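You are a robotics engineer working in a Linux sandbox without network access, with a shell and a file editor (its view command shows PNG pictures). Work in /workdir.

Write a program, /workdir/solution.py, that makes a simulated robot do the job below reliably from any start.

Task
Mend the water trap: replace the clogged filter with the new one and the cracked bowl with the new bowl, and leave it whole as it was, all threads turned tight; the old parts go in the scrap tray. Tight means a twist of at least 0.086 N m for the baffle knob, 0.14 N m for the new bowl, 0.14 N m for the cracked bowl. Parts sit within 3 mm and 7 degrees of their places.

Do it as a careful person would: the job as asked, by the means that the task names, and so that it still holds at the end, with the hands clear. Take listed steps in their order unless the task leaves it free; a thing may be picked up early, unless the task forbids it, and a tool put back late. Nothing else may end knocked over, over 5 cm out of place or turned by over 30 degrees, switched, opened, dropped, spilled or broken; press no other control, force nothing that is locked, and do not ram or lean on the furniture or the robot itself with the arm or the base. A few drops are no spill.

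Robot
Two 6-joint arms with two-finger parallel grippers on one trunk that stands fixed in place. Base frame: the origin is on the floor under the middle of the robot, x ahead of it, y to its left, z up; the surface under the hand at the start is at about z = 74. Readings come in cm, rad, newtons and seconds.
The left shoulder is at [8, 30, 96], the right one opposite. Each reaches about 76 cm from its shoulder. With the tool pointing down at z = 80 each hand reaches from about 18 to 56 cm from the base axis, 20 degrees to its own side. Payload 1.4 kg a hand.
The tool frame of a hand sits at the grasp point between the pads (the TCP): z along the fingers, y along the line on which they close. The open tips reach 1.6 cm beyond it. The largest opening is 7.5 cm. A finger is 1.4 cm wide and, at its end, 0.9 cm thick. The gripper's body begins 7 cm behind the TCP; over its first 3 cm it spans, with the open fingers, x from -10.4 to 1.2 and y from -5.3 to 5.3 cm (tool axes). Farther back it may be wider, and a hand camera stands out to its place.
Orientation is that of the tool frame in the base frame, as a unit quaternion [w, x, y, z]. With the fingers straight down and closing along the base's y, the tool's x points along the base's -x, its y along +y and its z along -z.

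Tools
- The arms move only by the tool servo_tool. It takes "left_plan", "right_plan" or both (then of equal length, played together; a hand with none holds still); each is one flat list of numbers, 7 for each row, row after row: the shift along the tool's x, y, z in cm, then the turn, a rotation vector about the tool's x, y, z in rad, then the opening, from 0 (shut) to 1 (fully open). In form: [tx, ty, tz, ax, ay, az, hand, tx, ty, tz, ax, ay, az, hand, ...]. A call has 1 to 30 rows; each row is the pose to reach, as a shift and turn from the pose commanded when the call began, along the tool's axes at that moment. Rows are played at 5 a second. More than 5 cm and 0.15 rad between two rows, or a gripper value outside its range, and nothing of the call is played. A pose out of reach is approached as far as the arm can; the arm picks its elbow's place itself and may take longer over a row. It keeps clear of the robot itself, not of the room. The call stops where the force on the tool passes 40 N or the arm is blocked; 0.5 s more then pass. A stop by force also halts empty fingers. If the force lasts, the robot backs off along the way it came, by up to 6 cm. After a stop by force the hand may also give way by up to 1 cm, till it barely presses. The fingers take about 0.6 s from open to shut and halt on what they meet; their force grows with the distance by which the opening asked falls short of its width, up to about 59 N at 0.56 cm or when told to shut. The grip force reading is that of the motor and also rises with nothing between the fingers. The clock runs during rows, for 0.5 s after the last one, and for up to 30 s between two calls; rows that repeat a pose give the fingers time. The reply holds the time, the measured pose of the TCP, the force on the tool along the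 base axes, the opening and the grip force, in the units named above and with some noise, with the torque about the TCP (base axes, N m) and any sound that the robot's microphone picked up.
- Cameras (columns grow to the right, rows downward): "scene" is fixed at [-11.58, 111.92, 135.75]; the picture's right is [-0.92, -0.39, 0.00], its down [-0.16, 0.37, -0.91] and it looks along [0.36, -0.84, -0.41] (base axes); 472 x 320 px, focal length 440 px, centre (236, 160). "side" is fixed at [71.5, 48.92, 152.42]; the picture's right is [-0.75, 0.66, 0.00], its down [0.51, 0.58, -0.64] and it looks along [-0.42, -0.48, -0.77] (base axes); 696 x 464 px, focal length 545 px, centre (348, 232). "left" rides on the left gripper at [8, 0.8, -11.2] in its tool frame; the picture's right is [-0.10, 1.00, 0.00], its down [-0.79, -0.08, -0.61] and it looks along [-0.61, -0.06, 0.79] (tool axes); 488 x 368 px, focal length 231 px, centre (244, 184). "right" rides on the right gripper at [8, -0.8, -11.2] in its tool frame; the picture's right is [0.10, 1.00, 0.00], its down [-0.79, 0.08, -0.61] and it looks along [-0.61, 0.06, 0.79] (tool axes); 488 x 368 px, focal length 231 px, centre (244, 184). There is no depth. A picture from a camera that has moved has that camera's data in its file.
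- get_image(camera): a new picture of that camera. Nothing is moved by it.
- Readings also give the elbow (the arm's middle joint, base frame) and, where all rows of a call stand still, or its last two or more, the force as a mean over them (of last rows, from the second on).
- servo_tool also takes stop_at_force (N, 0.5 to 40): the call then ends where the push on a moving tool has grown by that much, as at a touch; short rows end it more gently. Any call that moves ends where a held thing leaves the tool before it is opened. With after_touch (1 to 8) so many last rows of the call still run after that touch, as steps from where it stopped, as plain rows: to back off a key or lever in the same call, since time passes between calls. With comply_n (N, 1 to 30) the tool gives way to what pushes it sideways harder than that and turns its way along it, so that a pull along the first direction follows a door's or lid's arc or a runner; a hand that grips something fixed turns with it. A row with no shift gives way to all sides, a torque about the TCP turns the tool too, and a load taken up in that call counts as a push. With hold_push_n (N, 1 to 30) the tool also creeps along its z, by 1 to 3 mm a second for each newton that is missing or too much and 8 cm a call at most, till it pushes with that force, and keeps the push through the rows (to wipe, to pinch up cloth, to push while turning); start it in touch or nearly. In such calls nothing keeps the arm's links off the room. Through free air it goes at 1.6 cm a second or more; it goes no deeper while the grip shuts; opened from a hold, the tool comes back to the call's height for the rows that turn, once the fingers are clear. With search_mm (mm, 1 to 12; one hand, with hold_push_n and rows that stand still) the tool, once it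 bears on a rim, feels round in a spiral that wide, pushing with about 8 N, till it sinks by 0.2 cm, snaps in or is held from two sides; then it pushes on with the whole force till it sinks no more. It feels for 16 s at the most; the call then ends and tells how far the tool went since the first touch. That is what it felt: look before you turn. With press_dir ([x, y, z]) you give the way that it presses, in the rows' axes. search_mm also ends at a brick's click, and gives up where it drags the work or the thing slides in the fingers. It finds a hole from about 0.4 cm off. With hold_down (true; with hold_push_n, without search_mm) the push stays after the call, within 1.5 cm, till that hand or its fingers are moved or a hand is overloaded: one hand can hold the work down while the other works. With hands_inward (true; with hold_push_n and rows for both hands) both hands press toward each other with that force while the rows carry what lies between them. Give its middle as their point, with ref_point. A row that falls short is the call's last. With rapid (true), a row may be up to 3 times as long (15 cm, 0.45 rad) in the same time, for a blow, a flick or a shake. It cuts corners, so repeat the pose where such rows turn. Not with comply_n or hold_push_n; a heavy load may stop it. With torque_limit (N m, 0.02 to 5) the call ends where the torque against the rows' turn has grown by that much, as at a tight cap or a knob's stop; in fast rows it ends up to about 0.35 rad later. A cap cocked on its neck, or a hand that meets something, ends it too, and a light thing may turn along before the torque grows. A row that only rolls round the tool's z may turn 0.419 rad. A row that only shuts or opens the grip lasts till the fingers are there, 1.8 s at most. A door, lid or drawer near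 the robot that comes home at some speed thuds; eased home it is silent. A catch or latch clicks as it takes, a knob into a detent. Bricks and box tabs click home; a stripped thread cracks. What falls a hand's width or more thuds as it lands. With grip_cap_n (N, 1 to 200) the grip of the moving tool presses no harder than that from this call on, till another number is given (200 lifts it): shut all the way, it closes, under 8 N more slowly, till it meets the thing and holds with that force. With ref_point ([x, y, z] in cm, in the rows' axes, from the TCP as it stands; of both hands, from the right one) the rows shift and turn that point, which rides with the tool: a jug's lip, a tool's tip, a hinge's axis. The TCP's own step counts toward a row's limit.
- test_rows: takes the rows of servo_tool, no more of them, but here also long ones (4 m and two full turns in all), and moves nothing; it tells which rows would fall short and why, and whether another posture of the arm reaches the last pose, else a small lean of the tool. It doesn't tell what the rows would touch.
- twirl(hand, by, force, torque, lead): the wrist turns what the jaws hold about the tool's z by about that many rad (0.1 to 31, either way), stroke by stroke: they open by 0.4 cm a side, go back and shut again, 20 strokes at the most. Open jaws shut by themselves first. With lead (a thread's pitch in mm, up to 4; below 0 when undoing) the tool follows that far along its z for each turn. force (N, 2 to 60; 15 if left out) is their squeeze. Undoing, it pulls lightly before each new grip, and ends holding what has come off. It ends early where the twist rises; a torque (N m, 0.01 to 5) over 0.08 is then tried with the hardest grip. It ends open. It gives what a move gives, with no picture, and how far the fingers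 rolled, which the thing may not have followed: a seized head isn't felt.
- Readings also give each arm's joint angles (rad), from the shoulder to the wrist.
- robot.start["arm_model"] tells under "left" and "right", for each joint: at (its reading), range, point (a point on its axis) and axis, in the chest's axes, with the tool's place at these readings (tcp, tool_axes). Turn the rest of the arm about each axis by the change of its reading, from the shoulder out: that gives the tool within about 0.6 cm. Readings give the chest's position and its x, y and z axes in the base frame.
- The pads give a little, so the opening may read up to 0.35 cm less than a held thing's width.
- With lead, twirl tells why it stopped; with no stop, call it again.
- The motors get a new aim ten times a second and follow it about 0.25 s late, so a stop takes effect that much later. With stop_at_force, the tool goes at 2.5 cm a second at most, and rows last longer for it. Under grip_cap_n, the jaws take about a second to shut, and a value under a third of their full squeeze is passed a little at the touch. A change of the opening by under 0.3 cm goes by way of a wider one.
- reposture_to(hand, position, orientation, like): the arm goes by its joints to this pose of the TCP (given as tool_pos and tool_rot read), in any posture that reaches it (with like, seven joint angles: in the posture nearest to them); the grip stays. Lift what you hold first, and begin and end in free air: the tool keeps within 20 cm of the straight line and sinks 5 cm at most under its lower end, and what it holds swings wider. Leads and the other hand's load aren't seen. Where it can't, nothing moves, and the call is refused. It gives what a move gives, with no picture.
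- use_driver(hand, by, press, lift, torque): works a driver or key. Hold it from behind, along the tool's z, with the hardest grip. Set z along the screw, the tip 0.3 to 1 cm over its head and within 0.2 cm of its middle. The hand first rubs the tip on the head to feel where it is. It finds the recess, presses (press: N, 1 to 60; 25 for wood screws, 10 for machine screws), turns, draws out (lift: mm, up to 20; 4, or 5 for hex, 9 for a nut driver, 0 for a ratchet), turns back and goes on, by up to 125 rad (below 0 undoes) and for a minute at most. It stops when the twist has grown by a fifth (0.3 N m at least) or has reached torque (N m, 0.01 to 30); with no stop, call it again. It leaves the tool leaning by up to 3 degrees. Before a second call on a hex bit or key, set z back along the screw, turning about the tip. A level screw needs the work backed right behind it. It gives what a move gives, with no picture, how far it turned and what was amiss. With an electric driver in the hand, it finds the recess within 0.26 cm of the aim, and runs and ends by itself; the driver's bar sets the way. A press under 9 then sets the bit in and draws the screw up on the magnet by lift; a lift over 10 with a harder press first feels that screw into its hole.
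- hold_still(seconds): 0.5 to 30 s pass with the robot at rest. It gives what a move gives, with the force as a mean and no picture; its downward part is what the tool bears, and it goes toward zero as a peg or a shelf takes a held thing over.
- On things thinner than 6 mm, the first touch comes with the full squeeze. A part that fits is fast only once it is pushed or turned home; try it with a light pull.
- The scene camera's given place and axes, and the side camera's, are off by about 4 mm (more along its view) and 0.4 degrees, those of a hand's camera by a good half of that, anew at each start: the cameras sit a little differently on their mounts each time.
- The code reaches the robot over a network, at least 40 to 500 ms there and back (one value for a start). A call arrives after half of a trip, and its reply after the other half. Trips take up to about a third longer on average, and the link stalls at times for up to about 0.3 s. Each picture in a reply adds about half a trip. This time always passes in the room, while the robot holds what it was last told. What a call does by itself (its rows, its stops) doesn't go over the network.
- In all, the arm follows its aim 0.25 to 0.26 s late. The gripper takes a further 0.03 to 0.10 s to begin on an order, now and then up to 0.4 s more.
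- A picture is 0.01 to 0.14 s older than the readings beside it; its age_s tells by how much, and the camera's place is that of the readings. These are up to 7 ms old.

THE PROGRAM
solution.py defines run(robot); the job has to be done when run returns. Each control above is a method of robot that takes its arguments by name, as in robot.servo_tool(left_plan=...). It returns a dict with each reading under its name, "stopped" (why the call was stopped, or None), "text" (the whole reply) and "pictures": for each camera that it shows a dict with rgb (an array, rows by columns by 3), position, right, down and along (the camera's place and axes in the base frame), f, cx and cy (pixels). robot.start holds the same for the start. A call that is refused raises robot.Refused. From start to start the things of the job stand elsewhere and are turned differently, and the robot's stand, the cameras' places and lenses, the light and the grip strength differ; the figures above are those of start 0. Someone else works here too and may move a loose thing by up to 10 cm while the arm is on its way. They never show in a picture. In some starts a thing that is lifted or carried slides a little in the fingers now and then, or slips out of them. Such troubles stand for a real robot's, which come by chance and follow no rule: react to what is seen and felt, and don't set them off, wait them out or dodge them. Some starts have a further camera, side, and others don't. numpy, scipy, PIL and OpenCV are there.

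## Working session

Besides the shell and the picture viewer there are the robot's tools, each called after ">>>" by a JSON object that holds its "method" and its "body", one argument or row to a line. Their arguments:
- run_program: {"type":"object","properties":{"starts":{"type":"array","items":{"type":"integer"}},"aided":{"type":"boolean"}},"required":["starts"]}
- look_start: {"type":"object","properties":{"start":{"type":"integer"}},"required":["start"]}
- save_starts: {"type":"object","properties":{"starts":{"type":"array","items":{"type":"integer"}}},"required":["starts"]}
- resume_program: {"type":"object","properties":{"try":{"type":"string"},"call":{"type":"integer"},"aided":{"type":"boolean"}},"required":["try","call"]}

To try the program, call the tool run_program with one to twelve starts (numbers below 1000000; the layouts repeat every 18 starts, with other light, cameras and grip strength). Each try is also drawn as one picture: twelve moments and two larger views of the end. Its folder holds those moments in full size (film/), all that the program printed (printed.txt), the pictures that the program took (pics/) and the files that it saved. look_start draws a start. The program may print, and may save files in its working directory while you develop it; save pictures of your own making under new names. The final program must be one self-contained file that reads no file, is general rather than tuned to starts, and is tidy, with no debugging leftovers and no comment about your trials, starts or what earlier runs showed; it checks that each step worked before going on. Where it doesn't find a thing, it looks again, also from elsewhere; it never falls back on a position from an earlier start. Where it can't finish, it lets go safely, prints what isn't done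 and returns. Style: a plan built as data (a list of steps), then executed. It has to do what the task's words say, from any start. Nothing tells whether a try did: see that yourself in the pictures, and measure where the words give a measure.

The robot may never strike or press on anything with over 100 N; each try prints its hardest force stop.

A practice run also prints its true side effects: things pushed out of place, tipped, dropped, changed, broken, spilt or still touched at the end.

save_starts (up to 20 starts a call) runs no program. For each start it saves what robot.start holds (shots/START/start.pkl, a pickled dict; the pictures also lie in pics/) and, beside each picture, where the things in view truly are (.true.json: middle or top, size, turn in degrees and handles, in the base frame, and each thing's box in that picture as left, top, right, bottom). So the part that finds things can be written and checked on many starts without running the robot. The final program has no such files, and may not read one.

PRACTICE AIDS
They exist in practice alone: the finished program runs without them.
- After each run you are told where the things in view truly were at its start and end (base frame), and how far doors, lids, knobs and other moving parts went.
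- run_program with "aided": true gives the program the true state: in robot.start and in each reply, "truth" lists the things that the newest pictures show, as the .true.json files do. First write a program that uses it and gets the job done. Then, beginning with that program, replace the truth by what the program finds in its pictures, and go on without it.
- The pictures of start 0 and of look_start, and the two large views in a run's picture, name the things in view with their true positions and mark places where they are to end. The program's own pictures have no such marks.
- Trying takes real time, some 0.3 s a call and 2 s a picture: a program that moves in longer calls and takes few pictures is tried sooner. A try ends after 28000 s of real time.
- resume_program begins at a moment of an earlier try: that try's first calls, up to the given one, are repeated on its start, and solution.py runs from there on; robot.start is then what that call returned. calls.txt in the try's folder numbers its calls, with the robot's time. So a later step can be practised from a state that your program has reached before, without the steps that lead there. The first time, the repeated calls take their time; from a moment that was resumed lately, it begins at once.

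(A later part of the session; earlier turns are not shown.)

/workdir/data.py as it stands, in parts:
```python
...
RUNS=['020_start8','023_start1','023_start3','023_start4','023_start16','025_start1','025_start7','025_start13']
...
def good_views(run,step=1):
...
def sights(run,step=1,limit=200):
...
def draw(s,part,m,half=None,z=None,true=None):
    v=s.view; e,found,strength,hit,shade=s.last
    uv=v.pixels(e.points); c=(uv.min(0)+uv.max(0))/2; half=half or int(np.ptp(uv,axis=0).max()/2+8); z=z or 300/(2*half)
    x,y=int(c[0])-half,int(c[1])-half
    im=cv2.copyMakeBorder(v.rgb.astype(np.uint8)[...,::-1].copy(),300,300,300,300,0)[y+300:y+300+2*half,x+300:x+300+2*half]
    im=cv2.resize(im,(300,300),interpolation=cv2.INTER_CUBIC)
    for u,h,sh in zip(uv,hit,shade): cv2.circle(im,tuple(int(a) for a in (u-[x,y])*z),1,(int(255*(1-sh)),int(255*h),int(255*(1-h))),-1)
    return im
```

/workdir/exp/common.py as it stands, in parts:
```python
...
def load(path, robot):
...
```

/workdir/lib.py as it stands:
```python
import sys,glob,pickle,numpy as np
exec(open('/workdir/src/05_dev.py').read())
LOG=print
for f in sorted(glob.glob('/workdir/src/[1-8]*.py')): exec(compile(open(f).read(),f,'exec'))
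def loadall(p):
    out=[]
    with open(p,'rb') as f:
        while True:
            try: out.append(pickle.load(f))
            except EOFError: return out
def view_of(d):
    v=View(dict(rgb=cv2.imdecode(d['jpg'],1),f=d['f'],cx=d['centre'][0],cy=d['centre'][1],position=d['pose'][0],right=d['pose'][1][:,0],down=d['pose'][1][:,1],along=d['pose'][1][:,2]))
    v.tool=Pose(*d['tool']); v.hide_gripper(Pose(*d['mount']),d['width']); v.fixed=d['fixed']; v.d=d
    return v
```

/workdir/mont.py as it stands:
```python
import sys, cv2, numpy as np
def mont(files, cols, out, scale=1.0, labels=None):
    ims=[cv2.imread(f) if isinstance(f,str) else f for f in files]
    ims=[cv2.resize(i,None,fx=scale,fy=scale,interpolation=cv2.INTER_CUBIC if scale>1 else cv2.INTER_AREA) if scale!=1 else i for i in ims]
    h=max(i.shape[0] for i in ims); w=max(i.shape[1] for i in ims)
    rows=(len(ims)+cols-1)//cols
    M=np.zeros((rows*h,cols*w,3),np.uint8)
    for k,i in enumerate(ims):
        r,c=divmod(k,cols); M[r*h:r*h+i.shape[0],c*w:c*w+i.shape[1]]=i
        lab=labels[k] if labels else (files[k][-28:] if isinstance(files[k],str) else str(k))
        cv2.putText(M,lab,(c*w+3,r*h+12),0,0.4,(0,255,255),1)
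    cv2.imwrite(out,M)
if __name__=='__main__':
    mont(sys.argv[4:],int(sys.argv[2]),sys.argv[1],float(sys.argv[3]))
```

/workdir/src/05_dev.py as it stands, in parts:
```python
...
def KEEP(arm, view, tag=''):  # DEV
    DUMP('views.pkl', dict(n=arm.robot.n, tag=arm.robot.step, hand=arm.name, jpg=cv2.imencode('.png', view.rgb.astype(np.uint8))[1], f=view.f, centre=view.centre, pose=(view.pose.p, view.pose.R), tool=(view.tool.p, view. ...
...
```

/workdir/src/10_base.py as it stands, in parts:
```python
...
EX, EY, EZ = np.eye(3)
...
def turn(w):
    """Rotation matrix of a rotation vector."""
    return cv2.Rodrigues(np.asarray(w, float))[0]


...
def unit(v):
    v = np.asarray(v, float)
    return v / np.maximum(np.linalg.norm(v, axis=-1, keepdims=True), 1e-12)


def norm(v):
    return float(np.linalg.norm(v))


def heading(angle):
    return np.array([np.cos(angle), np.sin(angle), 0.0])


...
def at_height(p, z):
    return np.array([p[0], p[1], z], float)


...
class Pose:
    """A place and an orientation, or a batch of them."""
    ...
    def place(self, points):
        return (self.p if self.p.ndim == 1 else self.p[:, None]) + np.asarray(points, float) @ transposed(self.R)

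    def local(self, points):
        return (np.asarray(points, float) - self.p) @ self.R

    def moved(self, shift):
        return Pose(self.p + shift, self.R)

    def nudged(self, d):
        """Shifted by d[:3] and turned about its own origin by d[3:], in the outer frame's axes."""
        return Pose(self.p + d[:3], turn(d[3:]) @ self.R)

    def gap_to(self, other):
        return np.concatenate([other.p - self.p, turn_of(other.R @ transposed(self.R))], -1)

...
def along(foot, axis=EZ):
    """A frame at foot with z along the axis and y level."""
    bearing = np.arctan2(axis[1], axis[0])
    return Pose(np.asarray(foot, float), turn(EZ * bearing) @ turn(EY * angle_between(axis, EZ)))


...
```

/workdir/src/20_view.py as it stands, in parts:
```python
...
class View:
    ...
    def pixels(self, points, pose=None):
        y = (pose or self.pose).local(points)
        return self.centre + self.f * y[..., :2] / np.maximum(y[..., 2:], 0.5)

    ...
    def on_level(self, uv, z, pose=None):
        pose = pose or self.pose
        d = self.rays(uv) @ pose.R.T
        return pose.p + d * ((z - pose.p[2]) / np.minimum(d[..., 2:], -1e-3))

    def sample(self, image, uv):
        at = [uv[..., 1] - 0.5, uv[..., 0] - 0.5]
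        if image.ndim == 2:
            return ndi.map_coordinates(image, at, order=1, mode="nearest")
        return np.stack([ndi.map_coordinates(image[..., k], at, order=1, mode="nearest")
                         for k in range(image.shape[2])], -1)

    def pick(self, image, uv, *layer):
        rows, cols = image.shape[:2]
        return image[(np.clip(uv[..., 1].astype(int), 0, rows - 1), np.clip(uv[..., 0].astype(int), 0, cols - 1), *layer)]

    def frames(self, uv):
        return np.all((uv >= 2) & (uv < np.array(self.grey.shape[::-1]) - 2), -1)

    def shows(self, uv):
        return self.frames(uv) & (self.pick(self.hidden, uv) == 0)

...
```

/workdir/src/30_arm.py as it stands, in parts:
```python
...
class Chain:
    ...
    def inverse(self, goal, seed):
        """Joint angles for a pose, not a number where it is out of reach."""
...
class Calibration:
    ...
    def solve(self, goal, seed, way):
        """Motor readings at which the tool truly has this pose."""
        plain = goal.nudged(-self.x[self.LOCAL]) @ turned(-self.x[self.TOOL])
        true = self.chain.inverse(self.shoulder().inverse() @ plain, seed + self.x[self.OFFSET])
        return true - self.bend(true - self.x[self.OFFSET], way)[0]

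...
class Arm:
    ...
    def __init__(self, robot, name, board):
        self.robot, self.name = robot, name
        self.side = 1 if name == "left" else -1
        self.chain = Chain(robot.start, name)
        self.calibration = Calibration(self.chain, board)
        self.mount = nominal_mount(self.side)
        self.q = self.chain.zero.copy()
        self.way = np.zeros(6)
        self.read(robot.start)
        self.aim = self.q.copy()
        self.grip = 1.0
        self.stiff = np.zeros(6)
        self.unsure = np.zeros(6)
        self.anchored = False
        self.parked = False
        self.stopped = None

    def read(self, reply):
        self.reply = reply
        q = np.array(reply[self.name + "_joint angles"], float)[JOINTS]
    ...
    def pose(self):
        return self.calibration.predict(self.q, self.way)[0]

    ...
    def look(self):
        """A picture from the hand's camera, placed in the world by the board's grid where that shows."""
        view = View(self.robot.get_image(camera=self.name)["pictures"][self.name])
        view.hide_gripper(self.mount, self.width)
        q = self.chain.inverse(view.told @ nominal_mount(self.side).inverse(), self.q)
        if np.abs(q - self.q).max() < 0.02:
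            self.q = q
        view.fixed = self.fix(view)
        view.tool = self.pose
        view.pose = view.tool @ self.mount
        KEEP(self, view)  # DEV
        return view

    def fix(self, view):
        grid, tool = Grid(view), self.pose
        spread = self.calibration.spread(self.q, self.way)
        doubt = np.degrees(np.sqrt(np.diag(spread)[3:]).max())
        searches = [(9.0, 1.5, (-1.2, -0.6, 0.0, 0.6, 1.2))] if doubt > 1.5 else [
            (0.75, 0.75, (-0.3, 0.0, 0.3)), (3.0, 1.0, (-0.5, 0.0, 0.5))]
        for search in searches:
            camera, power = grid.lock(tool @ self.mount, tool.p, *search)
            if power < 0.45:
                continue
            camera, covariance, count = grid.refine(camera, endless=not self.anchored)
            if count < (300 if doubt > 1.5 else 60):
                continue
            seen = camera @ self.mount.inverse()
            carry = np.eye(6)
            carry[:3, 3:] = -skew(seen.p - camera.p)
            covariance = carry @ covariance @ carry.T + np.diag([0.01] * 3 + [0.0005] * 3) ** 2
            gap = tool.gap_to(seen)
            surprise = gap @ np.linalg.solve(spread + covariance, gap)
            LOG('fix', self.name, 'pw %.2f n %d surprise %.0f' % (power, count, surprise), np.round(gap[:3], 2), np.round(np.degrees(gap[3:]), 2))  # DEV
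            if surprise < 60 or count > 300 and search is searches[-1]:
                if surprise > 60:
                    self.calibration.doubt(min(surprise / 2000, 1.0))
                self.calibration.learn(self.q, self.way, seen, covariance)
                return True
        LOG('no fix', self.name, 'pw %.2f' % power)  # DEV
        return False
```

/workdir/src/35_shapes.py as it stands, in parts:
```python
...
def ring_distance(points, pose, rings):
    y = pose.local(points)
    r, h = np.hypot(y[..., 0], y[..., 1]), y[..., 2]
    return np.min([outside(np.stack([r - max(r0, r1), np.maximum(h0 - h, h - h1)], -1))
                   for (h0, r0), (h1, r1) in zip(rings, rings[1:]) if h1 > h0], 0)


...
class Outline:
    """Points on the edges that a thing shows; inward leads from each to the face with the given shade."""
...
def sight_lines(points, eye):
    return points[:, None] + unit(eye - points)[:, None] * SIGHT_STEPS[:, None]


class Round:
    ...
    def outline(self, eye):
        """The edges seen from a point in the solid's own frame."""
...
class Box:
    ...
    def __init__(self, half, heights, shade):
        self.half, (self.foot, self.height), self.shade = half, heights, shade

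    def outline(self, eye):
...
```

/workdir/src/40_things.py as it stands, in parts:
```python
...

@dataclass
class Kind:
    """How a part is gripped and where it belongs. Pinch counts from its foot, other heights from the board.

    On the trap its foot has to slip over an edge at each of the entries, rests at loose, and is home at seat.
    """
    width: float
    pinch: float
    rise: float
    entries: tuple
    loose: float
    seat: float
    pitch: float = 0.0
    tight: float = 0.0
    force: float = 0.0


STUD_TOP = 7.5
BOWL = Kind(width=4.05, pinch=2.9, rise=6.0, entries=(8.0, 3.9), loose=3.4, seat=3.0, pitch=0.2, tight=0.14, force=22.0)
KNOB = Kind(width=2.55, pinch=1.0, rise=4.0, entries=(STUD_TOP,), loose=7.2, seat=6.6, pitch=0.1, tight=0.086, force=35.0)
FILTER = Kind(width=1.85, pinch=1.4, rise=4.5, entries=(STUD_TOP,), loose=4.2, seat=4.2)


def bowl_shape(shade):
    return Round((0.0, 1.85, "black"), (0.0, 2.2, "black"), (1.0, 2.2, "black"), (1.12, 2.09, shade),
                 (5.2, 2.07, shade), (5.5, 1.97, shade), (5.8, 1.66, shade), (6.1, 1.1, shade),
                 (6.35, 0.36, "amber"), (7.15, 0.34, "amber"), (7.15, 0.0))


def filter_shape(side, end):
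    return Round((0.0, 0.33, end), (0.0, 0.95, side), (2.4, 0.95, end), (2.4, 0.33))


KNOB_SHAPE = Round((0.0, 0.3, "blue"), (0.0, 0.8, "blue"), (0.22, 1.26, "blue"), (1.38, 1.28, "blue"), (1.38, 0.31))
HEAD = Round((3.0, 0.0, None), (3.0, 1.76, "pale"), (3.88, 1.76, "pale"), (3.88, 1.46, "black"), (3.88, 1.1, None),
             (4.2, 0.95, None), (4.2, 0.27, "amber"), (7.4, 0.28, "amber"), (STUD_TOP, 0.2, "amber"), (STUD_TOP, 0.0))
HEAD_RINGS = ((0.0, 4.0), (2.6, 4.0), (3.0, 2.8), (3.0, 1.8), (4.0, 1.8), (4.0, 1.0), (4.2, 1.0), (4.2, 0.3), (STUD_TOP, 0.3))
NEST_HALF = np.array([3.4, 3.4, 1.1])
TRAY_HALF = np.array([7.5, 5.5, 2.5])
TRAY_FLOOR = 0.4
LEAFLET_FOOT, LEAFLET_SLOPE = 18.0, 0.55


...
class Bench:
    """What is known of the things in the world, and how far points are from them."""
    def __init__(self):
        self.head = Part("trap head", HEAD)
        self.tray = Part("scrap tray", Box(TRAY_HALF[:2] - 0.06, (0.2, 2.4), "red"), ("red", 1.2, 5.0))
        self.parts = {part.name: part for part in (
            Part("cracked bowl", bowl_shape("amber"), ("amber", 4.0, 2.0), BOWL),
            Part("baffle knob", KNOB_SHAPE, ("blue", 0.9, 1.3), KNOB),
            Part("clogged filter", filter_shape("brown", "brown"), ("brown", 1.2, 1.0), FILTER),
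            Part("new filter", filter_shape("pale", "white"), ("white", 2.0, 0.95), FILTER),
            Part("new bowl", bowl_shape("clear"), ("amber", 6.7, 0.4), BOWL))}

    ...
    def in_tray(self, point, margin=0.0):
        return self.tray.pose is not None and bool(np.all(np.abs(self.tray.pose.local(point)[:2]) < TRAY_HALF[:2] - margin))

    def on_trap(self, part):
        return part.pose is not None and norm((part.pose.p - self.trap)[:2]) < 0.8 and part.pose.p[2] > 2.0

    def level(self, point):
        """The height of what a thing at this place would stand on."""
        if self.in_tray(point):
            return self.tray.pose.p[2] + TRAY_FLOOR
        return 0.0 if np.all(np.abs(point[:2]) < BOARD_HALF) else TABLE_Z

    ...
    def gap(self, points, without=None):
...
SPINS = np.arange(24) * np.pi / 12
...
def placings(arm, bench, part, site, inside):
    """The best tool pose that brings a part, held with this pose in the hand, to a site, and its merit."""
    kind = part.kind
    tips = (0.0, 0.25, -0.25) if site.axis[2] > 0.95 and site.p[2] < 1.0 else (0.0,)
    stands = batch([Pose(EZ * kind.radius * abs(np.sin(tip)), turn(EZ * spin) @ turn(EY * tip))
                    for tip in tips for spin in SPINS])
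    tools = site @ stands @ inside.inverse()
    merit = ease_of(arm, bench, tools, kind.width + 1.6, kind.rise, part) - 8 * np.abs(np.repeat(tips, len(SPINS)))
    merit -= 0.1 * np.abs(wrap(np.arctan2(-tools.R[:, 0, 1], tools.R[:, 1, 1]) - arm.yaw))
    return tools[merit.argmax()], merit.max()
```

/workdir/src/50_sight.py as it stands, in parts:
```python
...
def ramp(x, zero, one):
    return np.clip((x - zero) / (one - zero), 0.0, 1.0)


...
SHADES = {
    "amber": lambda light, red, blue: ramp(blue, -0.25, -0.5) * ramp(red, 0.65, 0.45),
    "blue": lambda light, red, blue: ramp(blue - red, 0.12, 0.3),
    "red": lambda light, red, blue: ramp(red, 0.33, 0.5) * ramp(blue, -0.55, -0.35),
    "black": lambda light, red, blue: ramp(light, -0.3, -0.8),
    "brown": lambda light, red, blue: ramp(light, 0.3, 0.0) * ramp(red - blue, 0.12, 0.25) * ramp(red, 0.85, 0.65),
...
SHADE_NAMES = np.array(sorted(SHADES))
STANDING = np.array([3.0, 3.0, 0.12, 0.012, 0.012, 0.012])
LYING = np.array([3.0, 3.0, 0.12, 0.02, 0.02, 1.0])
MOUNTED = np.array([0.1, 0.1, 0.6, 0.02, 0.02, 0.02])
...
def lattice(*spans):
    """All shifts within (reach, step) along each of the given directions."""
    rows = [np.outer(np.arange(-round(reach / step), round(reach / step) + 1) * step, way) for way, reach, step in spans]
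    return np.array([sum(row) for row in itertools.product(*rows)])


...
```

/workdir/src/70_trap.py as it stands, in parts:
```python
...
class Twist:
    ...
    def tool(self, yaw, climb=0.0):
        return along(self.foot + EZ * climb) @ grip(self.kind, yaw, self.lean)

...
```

View /workdir/view/a.png

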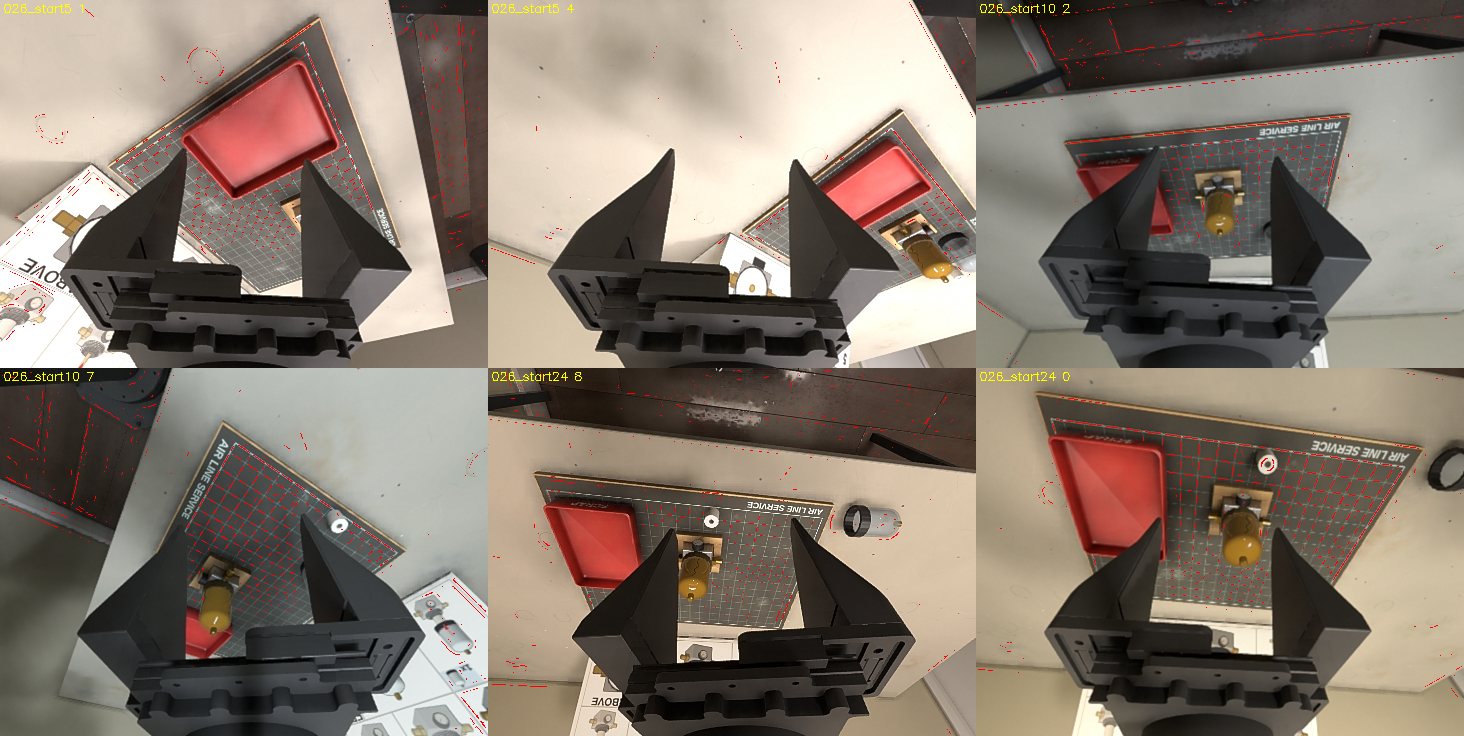

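```bash
cd /workdir; cp -r src old/src_ctx5; python3 - <<'E'
s=open('src/30_arm.py').read()
s=s.replace("""            covariance = carry @ covariance @ carry.T + np.diag([0.01] * 3 + [0.0005] * 3) ** 2
""","""            covariance = carry @ covariance @ carry.T * ((1 if self.anchored else 6) + (150 / count) ** 2)
            covariance += np.diag([0.01] * 3 + [0.0005] * 3) ** 2
""")
s=s.replace("if surprise < 60 or count > 300 and search is searches[-1]:","if surprise < count / 6 or count > 300 and search is searches[-1]:")
s=s.replace("        self.stopped = None\n\n    def read","        self.stopped = None\n        self.mat_colours = []\n\n    def read")
s=s.replace("""        view.pose = view.tool @ self.mount
        KEEP""","""        view.pose = view.tool @ self.mount
        if view.fixed:
            blurred = cv2.medianBlur(view.rgb.astype(np.uint8), 7)
            self.mat_colours.append(np.median(view.pick(blurred, view.on_grid), 0))
        KEEP""")
open('src/30_arm.py','w').write(s)

s=open('src/50_sight.py').read()
a=s.index("@dataclass\nclass Match")
s=s[:a]+'''@dataclass
class Match:
    """A pose for a thing, how well the pictures bear it out, and the share of its outline that is in view."""
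    pose: Pose = None
    quality: float = 0.0
    shown: float = 0.0

    @property
    def worth(self):
        return self.quality * min(self.shown / 0.6, 1.0)


class Sight:
    """Lays the outlines of things on one view."""

    def __init__(self, view, mat, bench, load=None):
        self.view, self.bench, self.load = view, bench, load
        self.sharp = np.log(view.rgb + 25)
        plain = cv2.medianBlur(view.rgb.astype(np.uint8), 3).astype(np.float32)
        self.plain = np.log(cv2.morphologyEx(plain, cv2.MORPH_OPEN, np.ones((3, 3), np.uint8)) + 25)
        raw, rel = np.log(plain + 6), np.log((plain + 6) / (mat + 6)).astype(np.float32)
        light = rel.mean(-1)
        tints = [rel[..., k] - rel[..., 1] for k in (0, 2)]
        glare = (light > 0.75) & (np.abs(raw[..., 0] - raw[..., 2]) < np.abs(tints[0] - tints[1]))
        tints = [np.where(glare, raw[..., k] - raw[..., 1], tint) for k, tint in zip((0, 2), tints)]
        self.shades = np.stack([SHADES[name](light, *tints) for name in SHADE_NAMES], -1)

    def in_view(self, points):
        """Whether points are in the picture and not behind the own fingers."""
        view = self.view
        uv, hand = view.pixels(points), view.tool.local(points)
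        between = (np.abs(hand[..., 1]) < view.opening / 2 + 0.15) & (hand[..., 2] > -5.0) & (np.abs(hand[..., 0]) < 4.0)
        return view.shows(uv) | between & view.frames(uv)

    def edges(self, part, pose):
        """The outline of a part that nothing hides, in the world, with its normals in the picture."""
        view = self.view
        whole = part.shape.outline(pose.local(view.pose.p))
        points = pose.place(whole.points)
        uv = view.pixels(points)
        normals = unit(view.pixels(points + 0.01 * whole.tangents @ pose.R.T) - uv)[:, ::-1] * [1, -1]
        normals *= -np.sign(((view.pixels(points + 0.01 * whole.inward @ pose.R.T) - uv) * normals).sum(1))[:, None]
        lines = sight_lines(points, view.pose.p)
        clear = self.bench.gap(lines, part).min(1) > -0.05
        if self.load and self.load[0] is not part:
            clear &= ring_distance(lines, self.load[1], self.load[0].shape.rings).min(1) > 0.1
        edges = Outline(points, normals, whole.inward, np.searchsorted(SHADE_NAMES, whole.shades), whole.borders)
        return edges[clear], max(len(points), 1)

    def shown(self, part, pose):
        edges, count = self.edges(part, pose)
        return self.in_view(edges.points).sum() / count

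    def scores(self, part, pose, shifts):
        """How well the outline lies on the picture at each of these shifts of a pose."""
        edges, count = self.edges(part, pose)
        points = edges.points + shifts[:, None]
        uv, seen = self.view.pixels(points), self.in_view(points)
        inner, outer = uv - 2.0 * edges.tangents, uv + 2.0 * edges.tangents
        step = np.linalg.norm(self.view.pick(self.plain, inner) - self.view.pick(self.plain, outer), axis=-1)
        shade = self.view.pick(self.shades, inner, edges.shades)
        drop = edges.borders * (shade - self.view.pick(self.shades, outer, edges.shades))
        return ((np.tanh(step / 0.3) * shade + 0.5 * drop) * seen).sum(1) / np.maximum(seen.sum(1), 0.6 * count)

    def measure(self, part, pose, pivot, reach):
        """How far the picture's edges lie from an outline, and how that changes as it moves, turns or swells."""
        view = self.view
        edges, count = self.edges(part, pose)
        edges = edges[self.in_view(edges.points)]
        uv, normals = view.pixels(edges.points), edges.tangents
        found, strength = view.edges(self.sharp, uv, normals, reach, 0)
        moves = [np.broadcast_to(way, edges.points.shape) for way in np.eye(3)]
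        moves += [np.cross(way, edges.points - pivot) for way in np.eye(3)]
        J = np.stack([((view.pixels(edges.points + 1e-3 * move) - uv) * normals).sum(1) * 1e3 for move in moves]
                     + [1.0 * edges.borders], 1)
        shade = ramp(view.pick(self.shades, uv - 2.0 * normals, edges.shades), 0.1, 0.6)
        self.last = edges  # DEV
        return found, J, strength * (np.abs(found) < reach - 0.1), shade, edges.borders, np.full(len(uv), 1 / count)

    def marks(self, part):
        """Pixels at which the part's mark may be, the likeliest first."""
        view, (shade, height, radius) = self.view, part.mark
        image = self.shades[..., np.searchsorted(SHADE_NAMES, shade)] * (view.hidden == 0)
        uv = np.stack(np.meshgrid(*(np.arange(n) + 0.5 for n in image.shape[::-1])), -1)[::3, ::3]
        places = view.on_level(uv, height)
        size = radius * view.f / np.maximum(view.pose.local(places)[..., 2], 1.0)
        scales = radius * view.f / np.array([45.0, 30.0, 20.0, 13.0])
        blobs = np.stack([(cv2.blur(image, (int(1.6 * s) | 1,) * 2) - cv2.blur(image, (int(3.6 * s) | 1,) * 2))[::3, ::3]
                          for s in scales], -1)
        blobs = np.take_along_axis(blobs, np.abs(np.log(size[..., None] / scales)).argmin(-1)[..., None], -1)[..., 0]
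        blobs *= (np.abs(places[..., 0] - TABLE_SPAN.mean()) < np.ptp(TABLE_SPAN) / 2) & (size > 0.8 * scales[0])
        found = []
        while len(found) < 4 and blobs.max() > 0.1:
            k = np.unravel_index(blobs.argmax(), blobs.shape)
            found.append(uv[k])
            blobs[np.linalg.norm(uv - uv[k], axis=-1) < max(2.5 * size[k], 12)] = 0.0
        return found

    def find(self, part, lying):
        """Matches for a part that stands or lies anywhere in the view."""
        view, bench, (_, height, radius) = self.view, self.bench, part.mark
        matches = []
        for uv in self.marks(part):
            above = part.shape.radius if lying else height
            floor = bench.level(view.on_level(uv, above), part)
            at = view.on_level(uv, floor + above)
            if lying:
                guesses = [along(at - heading(angle) * height, heading(angle)) for angle in SPINS[::2]]
            elif part is bench.tray:
                guesses = [Pose(at_height(at, floor), turn(EZ * angle)) for angle in SPINS[:12]]
            else:
                guesses = [along(at_height(at, floor))]
            reach, step = (2.4, 0.4) if part is bench.tray else (0.3 + 0.4 * radius, 0.15)
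            spread = LYING if lying or part is bench.tray else STANDING
            matches.append(match([self], part, guesses, lattice((EX, reach, step), (EY, reach, step)), spread))
        return [found for found in matches if found.worth > 0.15]


def refine(sights, part, pose, spread, axes):
    """Lays a part's outline on the edges in the pictures. The spread along these axes holds it near the pose."""
    half = Pose(EZ * part.shape.height / 2, np.eye(3))
    middle = prior = pose @ half
    weights, swell = np.diag(1 / np.r_[spread, 0.3]) @ block_diag(axes.T, axes.T, 1.0), 0.0
    for reach in (3.0, 2.0, 1.5, 1.5):
        found, J, strength, shade, borders, share = map(np.concatenate, zip(
            *(sight.measure(part, middle @ half.inverse(), middle.p, reach) for sight in sights)))
        if len(found) < 15:
            return Match()
        trust = ramp(strength, 0.02, 0.1) * np.where(borders, 1.0, 0.4) * 300 * share
        off, step = np.r_[prior.gap_to(middle), 0.0], np.r_[np.zeros(6), swell]
        for _ in range(5):
            w = trust / (1 + ((found - J @ step) / (0.35 * reach)) ** 2)
            step = np.linalg.solve((J.T * w) @ J + weights.T @ weights, (J.T * w) @ found - weights.T @ weights @ off)
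        middle, swell = middle.nudged(step[:6]), step[6]
    hit, say = ramp(strength, 0.02, 0.06) * ramp(np.abs(found - J @ step), 1.1, 0.6), np.where(borders, 1.0, 0.3)
    sights[0].fit = (hit, shade)  # DEV
    return Match(middle @ half.inverse(), np.average(hit, weights=say) * np.average(shade, weights=say), share.sum())


def match(sights, part, guesses, shifts, spread, axes=np.eye(3)):
    """The best match among the guessed poses, each moved by each of the shifts."""
    scores = np.array([np.mean([sight.scores(part, guess, shifts) for sight in sights], 0) for guess in guesses])
    best = [k for k in np.argsort(-scores.max(1))[:2] if scores[k].max() > 0.12]
    matches = [refine(sights, part, guesses[k].moved(shifts[scores[k].argmax()]), spread, axes) for k in best]
    return max(matches, key=lambda found: found.worth, default=Match())
'''
s=s.replace("LYING = np.array([3.0, 3.0, 0.12, 0.02, 0.02, 1.0])","LYING = np.array([3.0, 3.0, 0.12, 0.03, 0.03, 1.0])")
open('src/50_sight.py','w').write(s)

s=open('src/40_things.py').read()
s=s.replace("LEAFLET_FOOT, LEAFLET_SLOPE = 18.0, 0.55","LEAFLET_FOOT, LEAFLET_SLOPE = 18.0, 0.55\nTABLE_SPAN = np.array([-32.0, 19.0])")
s=s.replace('''    def level(self, point):
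        """The height of what a thing at this place would stand on."""
        if self.in_tray(point):''','''    def level(self, point, part=None):
        """The height of what a thing at this place would stand on."""
        if part is self.parts["cracked bowl"] and self.head.pose is None:
            return BOWL.seat
        if self.in_tray(point) and part is not self.tray:''')
s=s.replace("EZ * kind.radius * abs","EZ * part.shape.radius * abs")
open('src/40_things.py','w').write(s)
s=open('src/35_shapes.py').read()
s=s.replace("self.half, (self.foot, self.height), self.shade = half, heights, shade","self.half, (self.foot, self.height), self.shade, self.radius = half, heights, shade, half.min()")
open('src/35_shapes.py','w').write(s)

s=open('data.py').read()
s=s.replace("e,found,strength,hit,shade=s.last","e=s.last; hit,shade=s.fit")
s+='''
import glob as _g
SURVEYS=sorted(r[5:] for r in _g.glob('runs/026_*'))+RUNS
def mat_of(vs):
    mats={}
    for v in vs:
        uv=v.pixels(G); ok=v.shows(uv)
        if ok.sum()>40: mats.setdefault(v.d['hand'],[]).append(np.median(v.sample(v.rgb,uv[ok]),0))
    return {k:np.median(m,0) for k,m in mats.items()}
def survey_of(run):
    vs=good_views(run)[:12]; mats=mat_of(vs); b=Bench(); T={}
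    for v in vs:
        for t in v.d['truth']:
            if 'centre' in t: T[t['name']]=np.array(t['centre'])-v.d['true_board']
    return b,[Sight(v,mats[v.d['hand']],b) for v in vs],T
'''
open('data.py','w').write(s)
E
cat > t21.py <<'E'
from data import *
import time
names=sys.argv[1].split(',')
for run in SURVEYS:
    b,S,T=survey_of(run); out=[]
    for n in names:
        p=b.tray if 'tray' in n else b.parts[n]; t0=time.time(); good=[];bad=[]
        for lying in ((0,) if p is b.tray or 'crack' in n else (0,1)):
            for s in S:
                for m in s.find(p,lying):
                    c=m.pose.place(EZ*p.shape.height/2); e=norm((c-T[p.name])[:2])
                    (good if e<0.9 and lying==(run[9:] in ('6','24') and n=='new bowl') else bad).append((round(m.worth,2),lying,s.view.k,c))
        good.sort(key=lambda x:-x[0]); bad.sort(key=lambda x:-x[0])
        print(run[4:],n,'good',[g[0] for g in good[:5]],'bad',*['%.2f/%d/v%d/%s'%(g[0],g[1],g[2],np.round(g[3][:2]).astype(int)) for g in bad[:3]],'%.0fs'%(time.time()-t0),flush=True)
E
(OMP_NUM_THREADS=1 python3 t21.py "scrap tray,cracked bowl" > /tmp/a.txt 2>&1 &  OMP_NUM_THREADS=1 timeout 550 python3 t21.py "new filter" > /tmp/b.txt 2>&1; wait); sed 's/np.float64//g' /tmp/a.txt /tmp/b.txt | tr -d '()' | sort -k2,3 -s
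```

```text
start0 cracked bowl good [0.49, 0.46, 0.31, 0.24, 0.2] bad 0.20/0/v1/[-5 -3] 0.20/0/v10/[-3  5] 0.19/0/v4/[ -4 -10] 2s
start10 cracked bowl good [0.7, 0.67, 0.55, 0.52, 0.48] bad 0.31/0/v5/[-6  0] 0.31/0/v6/[-8  4] 0.18/0/v0/[-8  3] 2s
start11 cracked bowl good [0.56, 0.5, 0.5] bad 0.25/0/v1/[-3 -2] 0.25/0/v1/[-6  3] 0.22/0/v11/[-6  5] 2s
start2 cracked bowl good [0.51, 0.48, 0.41] bad 0.24/0/v7/[-3  5] 0.21/0/v5/[-6  0] 0.20/0/v4/[-5 -1] 2s
start22 cracked bowl good [0.65, 0.63, 0.56, 0.5, 0.5] bad 0.22/0/v5/[-6 -1] 0.22/0/v11/[-8  5] 0.21/0/v4/[-5 -2] 2s
start24 cracked bowl good [0.67, 0.63, 0.58, 0.51, 0.51] bad 0.26/0/v0/[-8  0] 0.24/0/v11/[-9  5] 0.22/0/v6/[-8  3] 2s
start32 cracked bowl good [0.49, 0.46, 0.38, 0.19, 0.17] bad 0.25/0/v1/[-3 -2] 0.22/0/v11/[-5  3] 0.19/0/v1/[-6  5] 2s
start33 cracked bowl good [0.48, 0.34, 0.31] bad 0.26/0/v4/[-5  3] 0.20/0/v5/[-6  0] 0.19/0/v7/[-5  3] 2s
start35 cracked bowl good [0.65, 0.6, 0.59, 0.56, 0.55] bad 0.30/0/v7/[-7  5] 0.29/0/v10/[-5  3] 0.27/0/v1/[-7 -1] 2s
start5 cracked bowl good [0.64, 0.6, 0.54, 0.53, 0.52] bad 0.26/0/v4/[-5 -2] 0.22/0/v0/[-6 -2] 0.22/0/v11/[-8  4] 2s
start6 cracked bowl good [0.72, 0.68, 0.58, 0.53, 0.52] bad 0.27/0/v1/[-6 -2] 0.26/0/v5/[-6 -1] 0.25/0/v3/[-6 -1] 2s
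start9 cracked bowl good [0.51, 0.45, 0.33, 0.16] bad 0.33/0/v4/[-5  4] 0.28/0/v4/[-5 -1] 0.22/0/v7/[-3  5] 2s
start8 cracked bowl good [0.69, 0.6, 0.51, 0.49, 0.47] bad 0.23/0/v3/[-10  -8] 0.22/0/v2/[-6 -2] 0.20/0/v7/[-7  4] 2s
start1 cracked bowl good [0.4, 0.31, 0.28, 0.19] bad 0.33/0/v1/[-3 -2] 0.24/0/v1/[-5  3] 0.21/0/v11/[-5  1] 2s
start3 cracked bowl good [0.62, 0.51, 0.5, 0.47, 0.46] bad 0.21/0/v4/[-6  0] 0.21/0/v10/[-6  4] 0.19/0/v8/[-8  4] 2s
start4 cracked bowl good [0.61, 0.6, 0.54, 0.52, 0.49] bad 0.22/0/v11/[-8  5] 0.20/0/v4/[-5 -1] 0.18/0/v4/[-5  4] 2s
start16 cracked bowl good [0.55, 0.47, 0.45, 0.31, 0.26] bad 0.28/0/v4/[-5 -1] 0.20/0/v10/[-5  3] 0.19/0/v4/[-5 -9] 2s
start1 cracked bowl good [0.4, 0.28, 0.25, 0.22, 0.2] bad 0.30/0/v1/[-3 -2] 0.25/0/v1/[-5  3] 0.24/0/v11/[-7  5] 1s
start7 cracked bowl good [0.57, 0.54, 0.48, 0.48, 0.45] bad 0.26/0/v6/[-7  4] 0.24/0/v8/[-8  4] 0.19/0/v4/[-5  0] 2s
start13 cracked bowl good [0.6, 0.55, 0.49, 0.41, 0.33] bad 0.24/0/v10/[-5  3] 0.22/0/v11/[-5  2] 0.19/0/v4/[-5 -4] 2s
start0 new filter good [] bad 0.57/1/v8/[-15  15] 0.55/1/v8/[-7  4] 0.50/1/v1/[-6 20] 11s
start10 new filter good [0.93, 0.89, 0.88, 0.85, 0.85] bad 0.80/1/v8/[ 5 19] 0.78/1/v10/[ 4 16] 0.70/1/v7/[ 4 17] 12s
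start11 new filter good [0.89, 0.88, 0.87, 0.86, 0.84] bad 0.76/1/v5/[7 8] 0.75/1/v10/[6 2] 0.66/1/v11/[7 3] 9s
start2 new filter good [0.88, 0.86, 0.68] bad 0.74/1/v11/[-14  15] 0.66/1/v11/[-14  18] 0.64/1/v6/[-3  4] 12s
start22 new filter good [0.92, 0.91, 0.91, 0.89, 0.89] bad 0.76/1/v4/[-2 -5] 0.65/1/v0/[-2 -8] 0.64/1/v0/[-7  4] 10s
start24 new filter good [0.9, 0.9, 0.87, 0.86, 0.85] bad 0.82/1/v4/[-12   7] 0.66/1/v5/[-11   6] 0.66/1/v11/[-11   1] 10s
start32 new filter good [] bad 0.60/1/v6/[-4  0] 0.60/1/v11/[-14  15] 0.48/1/v11/[-13  18] 11s
start33 new filter good [0.91, 0.89, 0.87, 0.86, 0.83] bad 0.77/1/v11/[6 0] 0.69/1/v7/[-13  15] 0.69/1/v11/[-14  18] 11s
start35 new filter good [0.94, 0.93, 0.9, 0.89, 0.89] bad 0.82/1/v0/[10  7] 0.72/1/v8/[10  6] 0.69/1/v1/[10  8] 9s
start5 new filter good [0.89] bad 0.66/1/v3/[ 18 -14] 0.58/1/v2/[ 18 -13] 0.53/1/v2/[ 18 -21] 8s
start6 new filter good [0.93, 0.9, 0.89, 0.86, 0.84] bad 0.81/1/v10/[-12   0] 0.72/1/v4/[-12   7] 0.67/1/v11/[-10   1] 11s
start9 new filter good [0.99, 0.94, 0.92, 0.91, 0.89] bad 0.82/1/v10/[6 9] 0.70/1/v4/[ 6 15] 0.66/1/v5/[ 7 14] 9s
start8 new filter good [0.94, 0.94, 0.93, 0.93, 0.92] bad 0.82/1/v11/[ 1 18] 0.80/1/v0/[-23  -9] 0.71/1/v0/[  8 -22] 9s
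start1 new filter good [0.93, 0.87] bad 0.70/1/v11/[-14  13] 0.68/1/v11/[-14   9] 0.59/1/v5/[15 -8] 8s
start3 new filter good [1.0, 0.89, 0.88, 0.86, 0.85] bad 0.69/1/v10/[-8 17] 0.63/1/v0/[-14  15] 0.60/1/v0/[-14  17] 7s
start4 new filter good [0.93, 0.92, 0.9, 0.89, 0.89] bad 0.86/1/v4/[-2 -5] 0.73/1/v0/[-7  4] 0.71/1/v11/[ -1 -11] 9s
start16 new filter good [0.77] bad 0.59/1/v11/[15 -7] 0.55/1/v5/[15 -3] 0.53/1/v9/[-2  4] 7s
start1 new filter good [0.97, 0.86] bad 0.71/1/v8/[-13  17] 0.60/1/v5/[15 -8] 0.55/1/v6/[-4  0] 8s
start7 new filter good [0.91, 0.89, 0.88, 0.85, 0.84] bad 0.74/1/v8/[ 7 15] 0.66/1/v1/[ 6 18] 0.64/1/v9/[ 7 15] 9s
start13 new filter good [0.89, 0.85, 0.85, 0.82, 0.81] bad 0.69/1/v10/[-13   1] 0.67/1/v1/[-13   6] 0.66/1/v9/[-2  4] 7s
start0 scrap tray good [0.98, 0.85, 0.67, 0.62, 0.53] bad 0.96/0/v2/[ -6 -13] 0.58/0/v6/[ -3 -13] 0.45/0/v0/[ -3 -13] 3s
start10 scrap tray good [0.96, 0.94, 0.92, 0.78, 0.7] bad 0.63/0/v0/[ -6 -15] 0.62/0/v5/[ -3 -13] 0.51/0/v3/[ -6 -13] 3s
start11 scrap tray good [0.99, 0.87] bad 0.92/0/v2/[ -6 -13] 0.56/0/v4/[ -9 -13] 0.45/0/v7/[ -9 -13] 3s
start2 scrap tray good [0.7, 0.65, 0.64, 0.62, 0.51] bad 0.68/0/v4/[ -7 -13] 0.64/0/v4/[ -3 -13] 0.55/0/v6/[ -3 -15] 3s
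start22 scrap tray good [0.92, 0.89, 0.75] bad 0.44/0/v3/[4 4] 0.44/0/v8/[ 7 11] 0.38/0/v2/[9 7] 3s
start24 scrap tray good [0.93, 0.92, 0.88, 0.83, 0.81] bad 0.52/0/v0/[ -7 -14] 0.50/0/v9/[ -3 -15] 0.44/0/v6/[ -7 -13] 3s
start32 scrap tray good [0.76, 0.54, 0.49, 0.25] bad 0.69/0/v4/[ -3 -13] 0.59/0/v4/[ -8 -13] 0.57/0/v3/[ -3 -11] 3s
start33 scrap tray good [1.0, 0.89, 0.72, 0.61] bad 0.58/0/v2/[ -7 -13] 0.55/0/v2/[ -3 -13] 0.51/0/v5/[ -9 -13] 3s
start35 scrap tray good [1.0, 0.99, 0.93, 0.67] bad 0.54/0/v4/[ -6 -13] 0.49/0/v6/[ -3 -13] 0.49/0/v10/[ -6 -13] 4s
start5 scrap tray good [0.91, 0.91, 0.82, 0.69, 0.62] bad 0.62/0/v6/[ -6 -13] 0.54/0/v2/[ -5 -13] 0.49/0/v4/[ -6 -15] 3s
start6 scrap tray good [1.0, 0.88, 0.81, 0.8] bad 0.56/0/v11/[ -3 -13] 0.55/0/v5/[ -6 -12] 0.53/0/v9/[ -3 -15] 3s
start9 scrap tray good [0.7] bad 0.70/0/v4/[ -3 -13] 0.61/0/v2/[ -8 -13] 0.55/0/v6/[ -2 -15] 3s
start8 scrap tray good [0.98, 0.95, 0.92, 0.88, 0.8] bad 0.46/0/v8/[ -6 -13] 0.44/0/v6/[ -7 -11] 0.44/0/v6/[  1 -13] 3s
start1 scrap tray good [0.97, 0.81, 0.75, 0.64, 0.38] bad 0.70/0/v4/[ -3 -13] 0.66/0/v1/[ -2 -15] 0.60/0/v4/[ -8 -13] 3s
start3 scrap tray good [0.92, 0.89, 0.71, 0.62] bad 0.55/0/v0/[ -7 -16] 0.55/0/v3/[ -6 -13] 0.54/0/v10/[-14 -13] 3s
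start4 scrap tray good [0.83, 0.79, 0.66, 0.4] bad 0.48/0/v6/[7 5] 0.42/0/v8/[ 7 11] 0.37/0/v7/[10  7] 3s
start16 scrap tray good [1.0, 0.99, 0.97, 0.94, 0.81] bad 0.54/0/v10/[ -3 -13] 0.53/0/v4/[ -5 -13] 0.47/0/v7/[ -6 -13] 3s
start1 scrap tray good [0.99, 0.77, 0.67, 0.63, 0.31] bad 0.68/0/v4/[ -3 -13] 0.61/0/v4/[ -8 -13] 0.61/0/v6/[ -2 -11] 3s
start7 scrap tray good [1.0, 0.94, 0.94, 0.6] bad 0.74/0/v6/[ -6 -13] 0.57/0/v4/[ -6 -13] 0.50/0/v10/[ -2 -13] 2s
start13 scrap tray good [0.95, 0.94, 0.94, 0.85, 0.76] bad 0.54/0/v7/[ -6 -13] 0.51/0/v4/[ -5 -13] 0.50/0/v0/[ -3 -13] 4s
```

```bash
cd /workdir; cat > t22.py <<'E'
from data import *
from mont import mont
ims=[];lab=[]
name=sys.argv[1]; half=int(sys.argv[2])
for run in sys.argv[3:]:
    b,S,T=survey_of(run); p=b.parts[name]; n=0
    for s in S:
        c=T[name]
        if s.in_view(c[None])[0] and n<6:
            x,y=s.view.pixels(c).astype(int); n+=1
            im=cv2.copyMakeBorder(s.view.rgb.astype(np.uint8)[...,::-1].copy(),100,100,100,100,0)[y+100-half:y+100+half,x+100-half:x+100+half]
            ims.append(cv2.resize(im,(200,200),interpolation=cv2.INTER_CUBIC)); lab.append('%s v%d %.0f'%(run[4:],s.view.k,norm(c-s.view.pose.p)))
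mont(ims,7,'view/a.png',1.0,lab)
E
python3 t22.py "new filter" 25 026_start0 026_start32 026_start5 023_start16 026_start10
```

```text
(no output)
```

View /workdir/view/a.png

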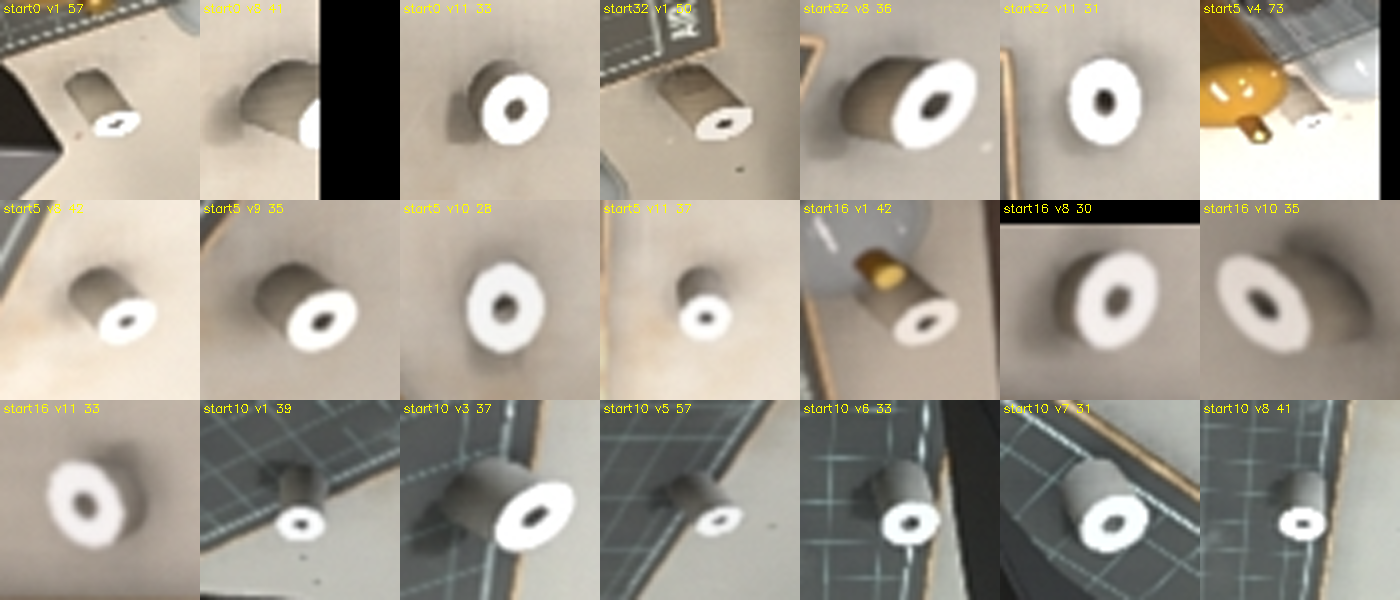

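```bash
cd /workdir; cat > t23.py <<'E'
from data import *
from mont import mont
ims=[];lab=[]
name=sys.argv[1]; sh=sys.argv[2]; skip=int(sys.argv[3]); per=int(sys.argv[4])
for run in sys.argv[5:]:
    n=0
    for s in sights(run,skip,90):
        b=s.bench; p=b.parts[name]
        if p.pose is None or name not in s.fresh or s.shown(p,p.pose)<0.5: continue
        if p.kind is not BOWL and b.on_trap(p) and any(b.on_trap(b.parts[k]) for k in ('cracked bowl','new bowl')): continue
        m=match([s],p,[p.pose],lattice((EX,.24,.12),(EY,.24,.12)),STANDING)
        if m.pose is None: m=refine([s],p,p.pose,STANDING,np.eye(3))
        if m.pose is None: continue
        im=draw(s,p,m); rgb=s.view.rgb
        s.view.rgb=np.repeat(s.shades[...,list(SHADE_NAMES).index(sh)][...,None],3,2)*255; im2=draw(s,p,m); s.view.rgb=rgb
        ims.append(np.hstack([im,cv2.resize(im2,(150,300))])); lab.append('%s v%d q%.2f'%(run[4:],s.view.k,m.quality)); n+=1
        if n>=per: break
mont(ims,4,'view/a.png',0.8,lab)
E
python3 t23.py "cracked bowl" amber 3 3 023_start1 023_start4 026_start9 026_start33
```

```text
(no output)
```

View /workdir/view/a.png

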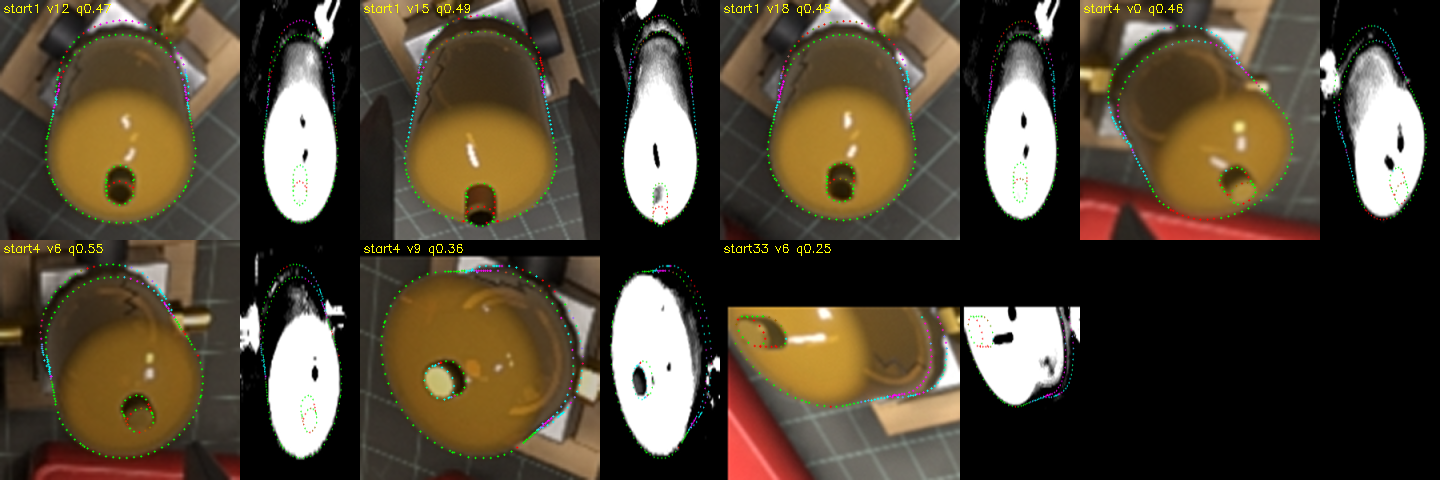

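```bash
cd /workdir; python3 t23.py "clogged filter" brown 2 40 023_start1 023_start4 023_start3 023_start16 020_start8 >/dev/null; python3 - <<'E'
import cv2
im=cv2.imread('/workdir/view/a.png'); print(im.shape)
import numpy as np
rows=im.shape[0]//240
sel=np.linspace(0,rows-1,5).astype(int)
cv2.imwrite('/workdir/view/a.png',np.vstack([im[r*240:r*240+240] for r in sel]))
E
```

```text
(3360, 1440, 3)
```

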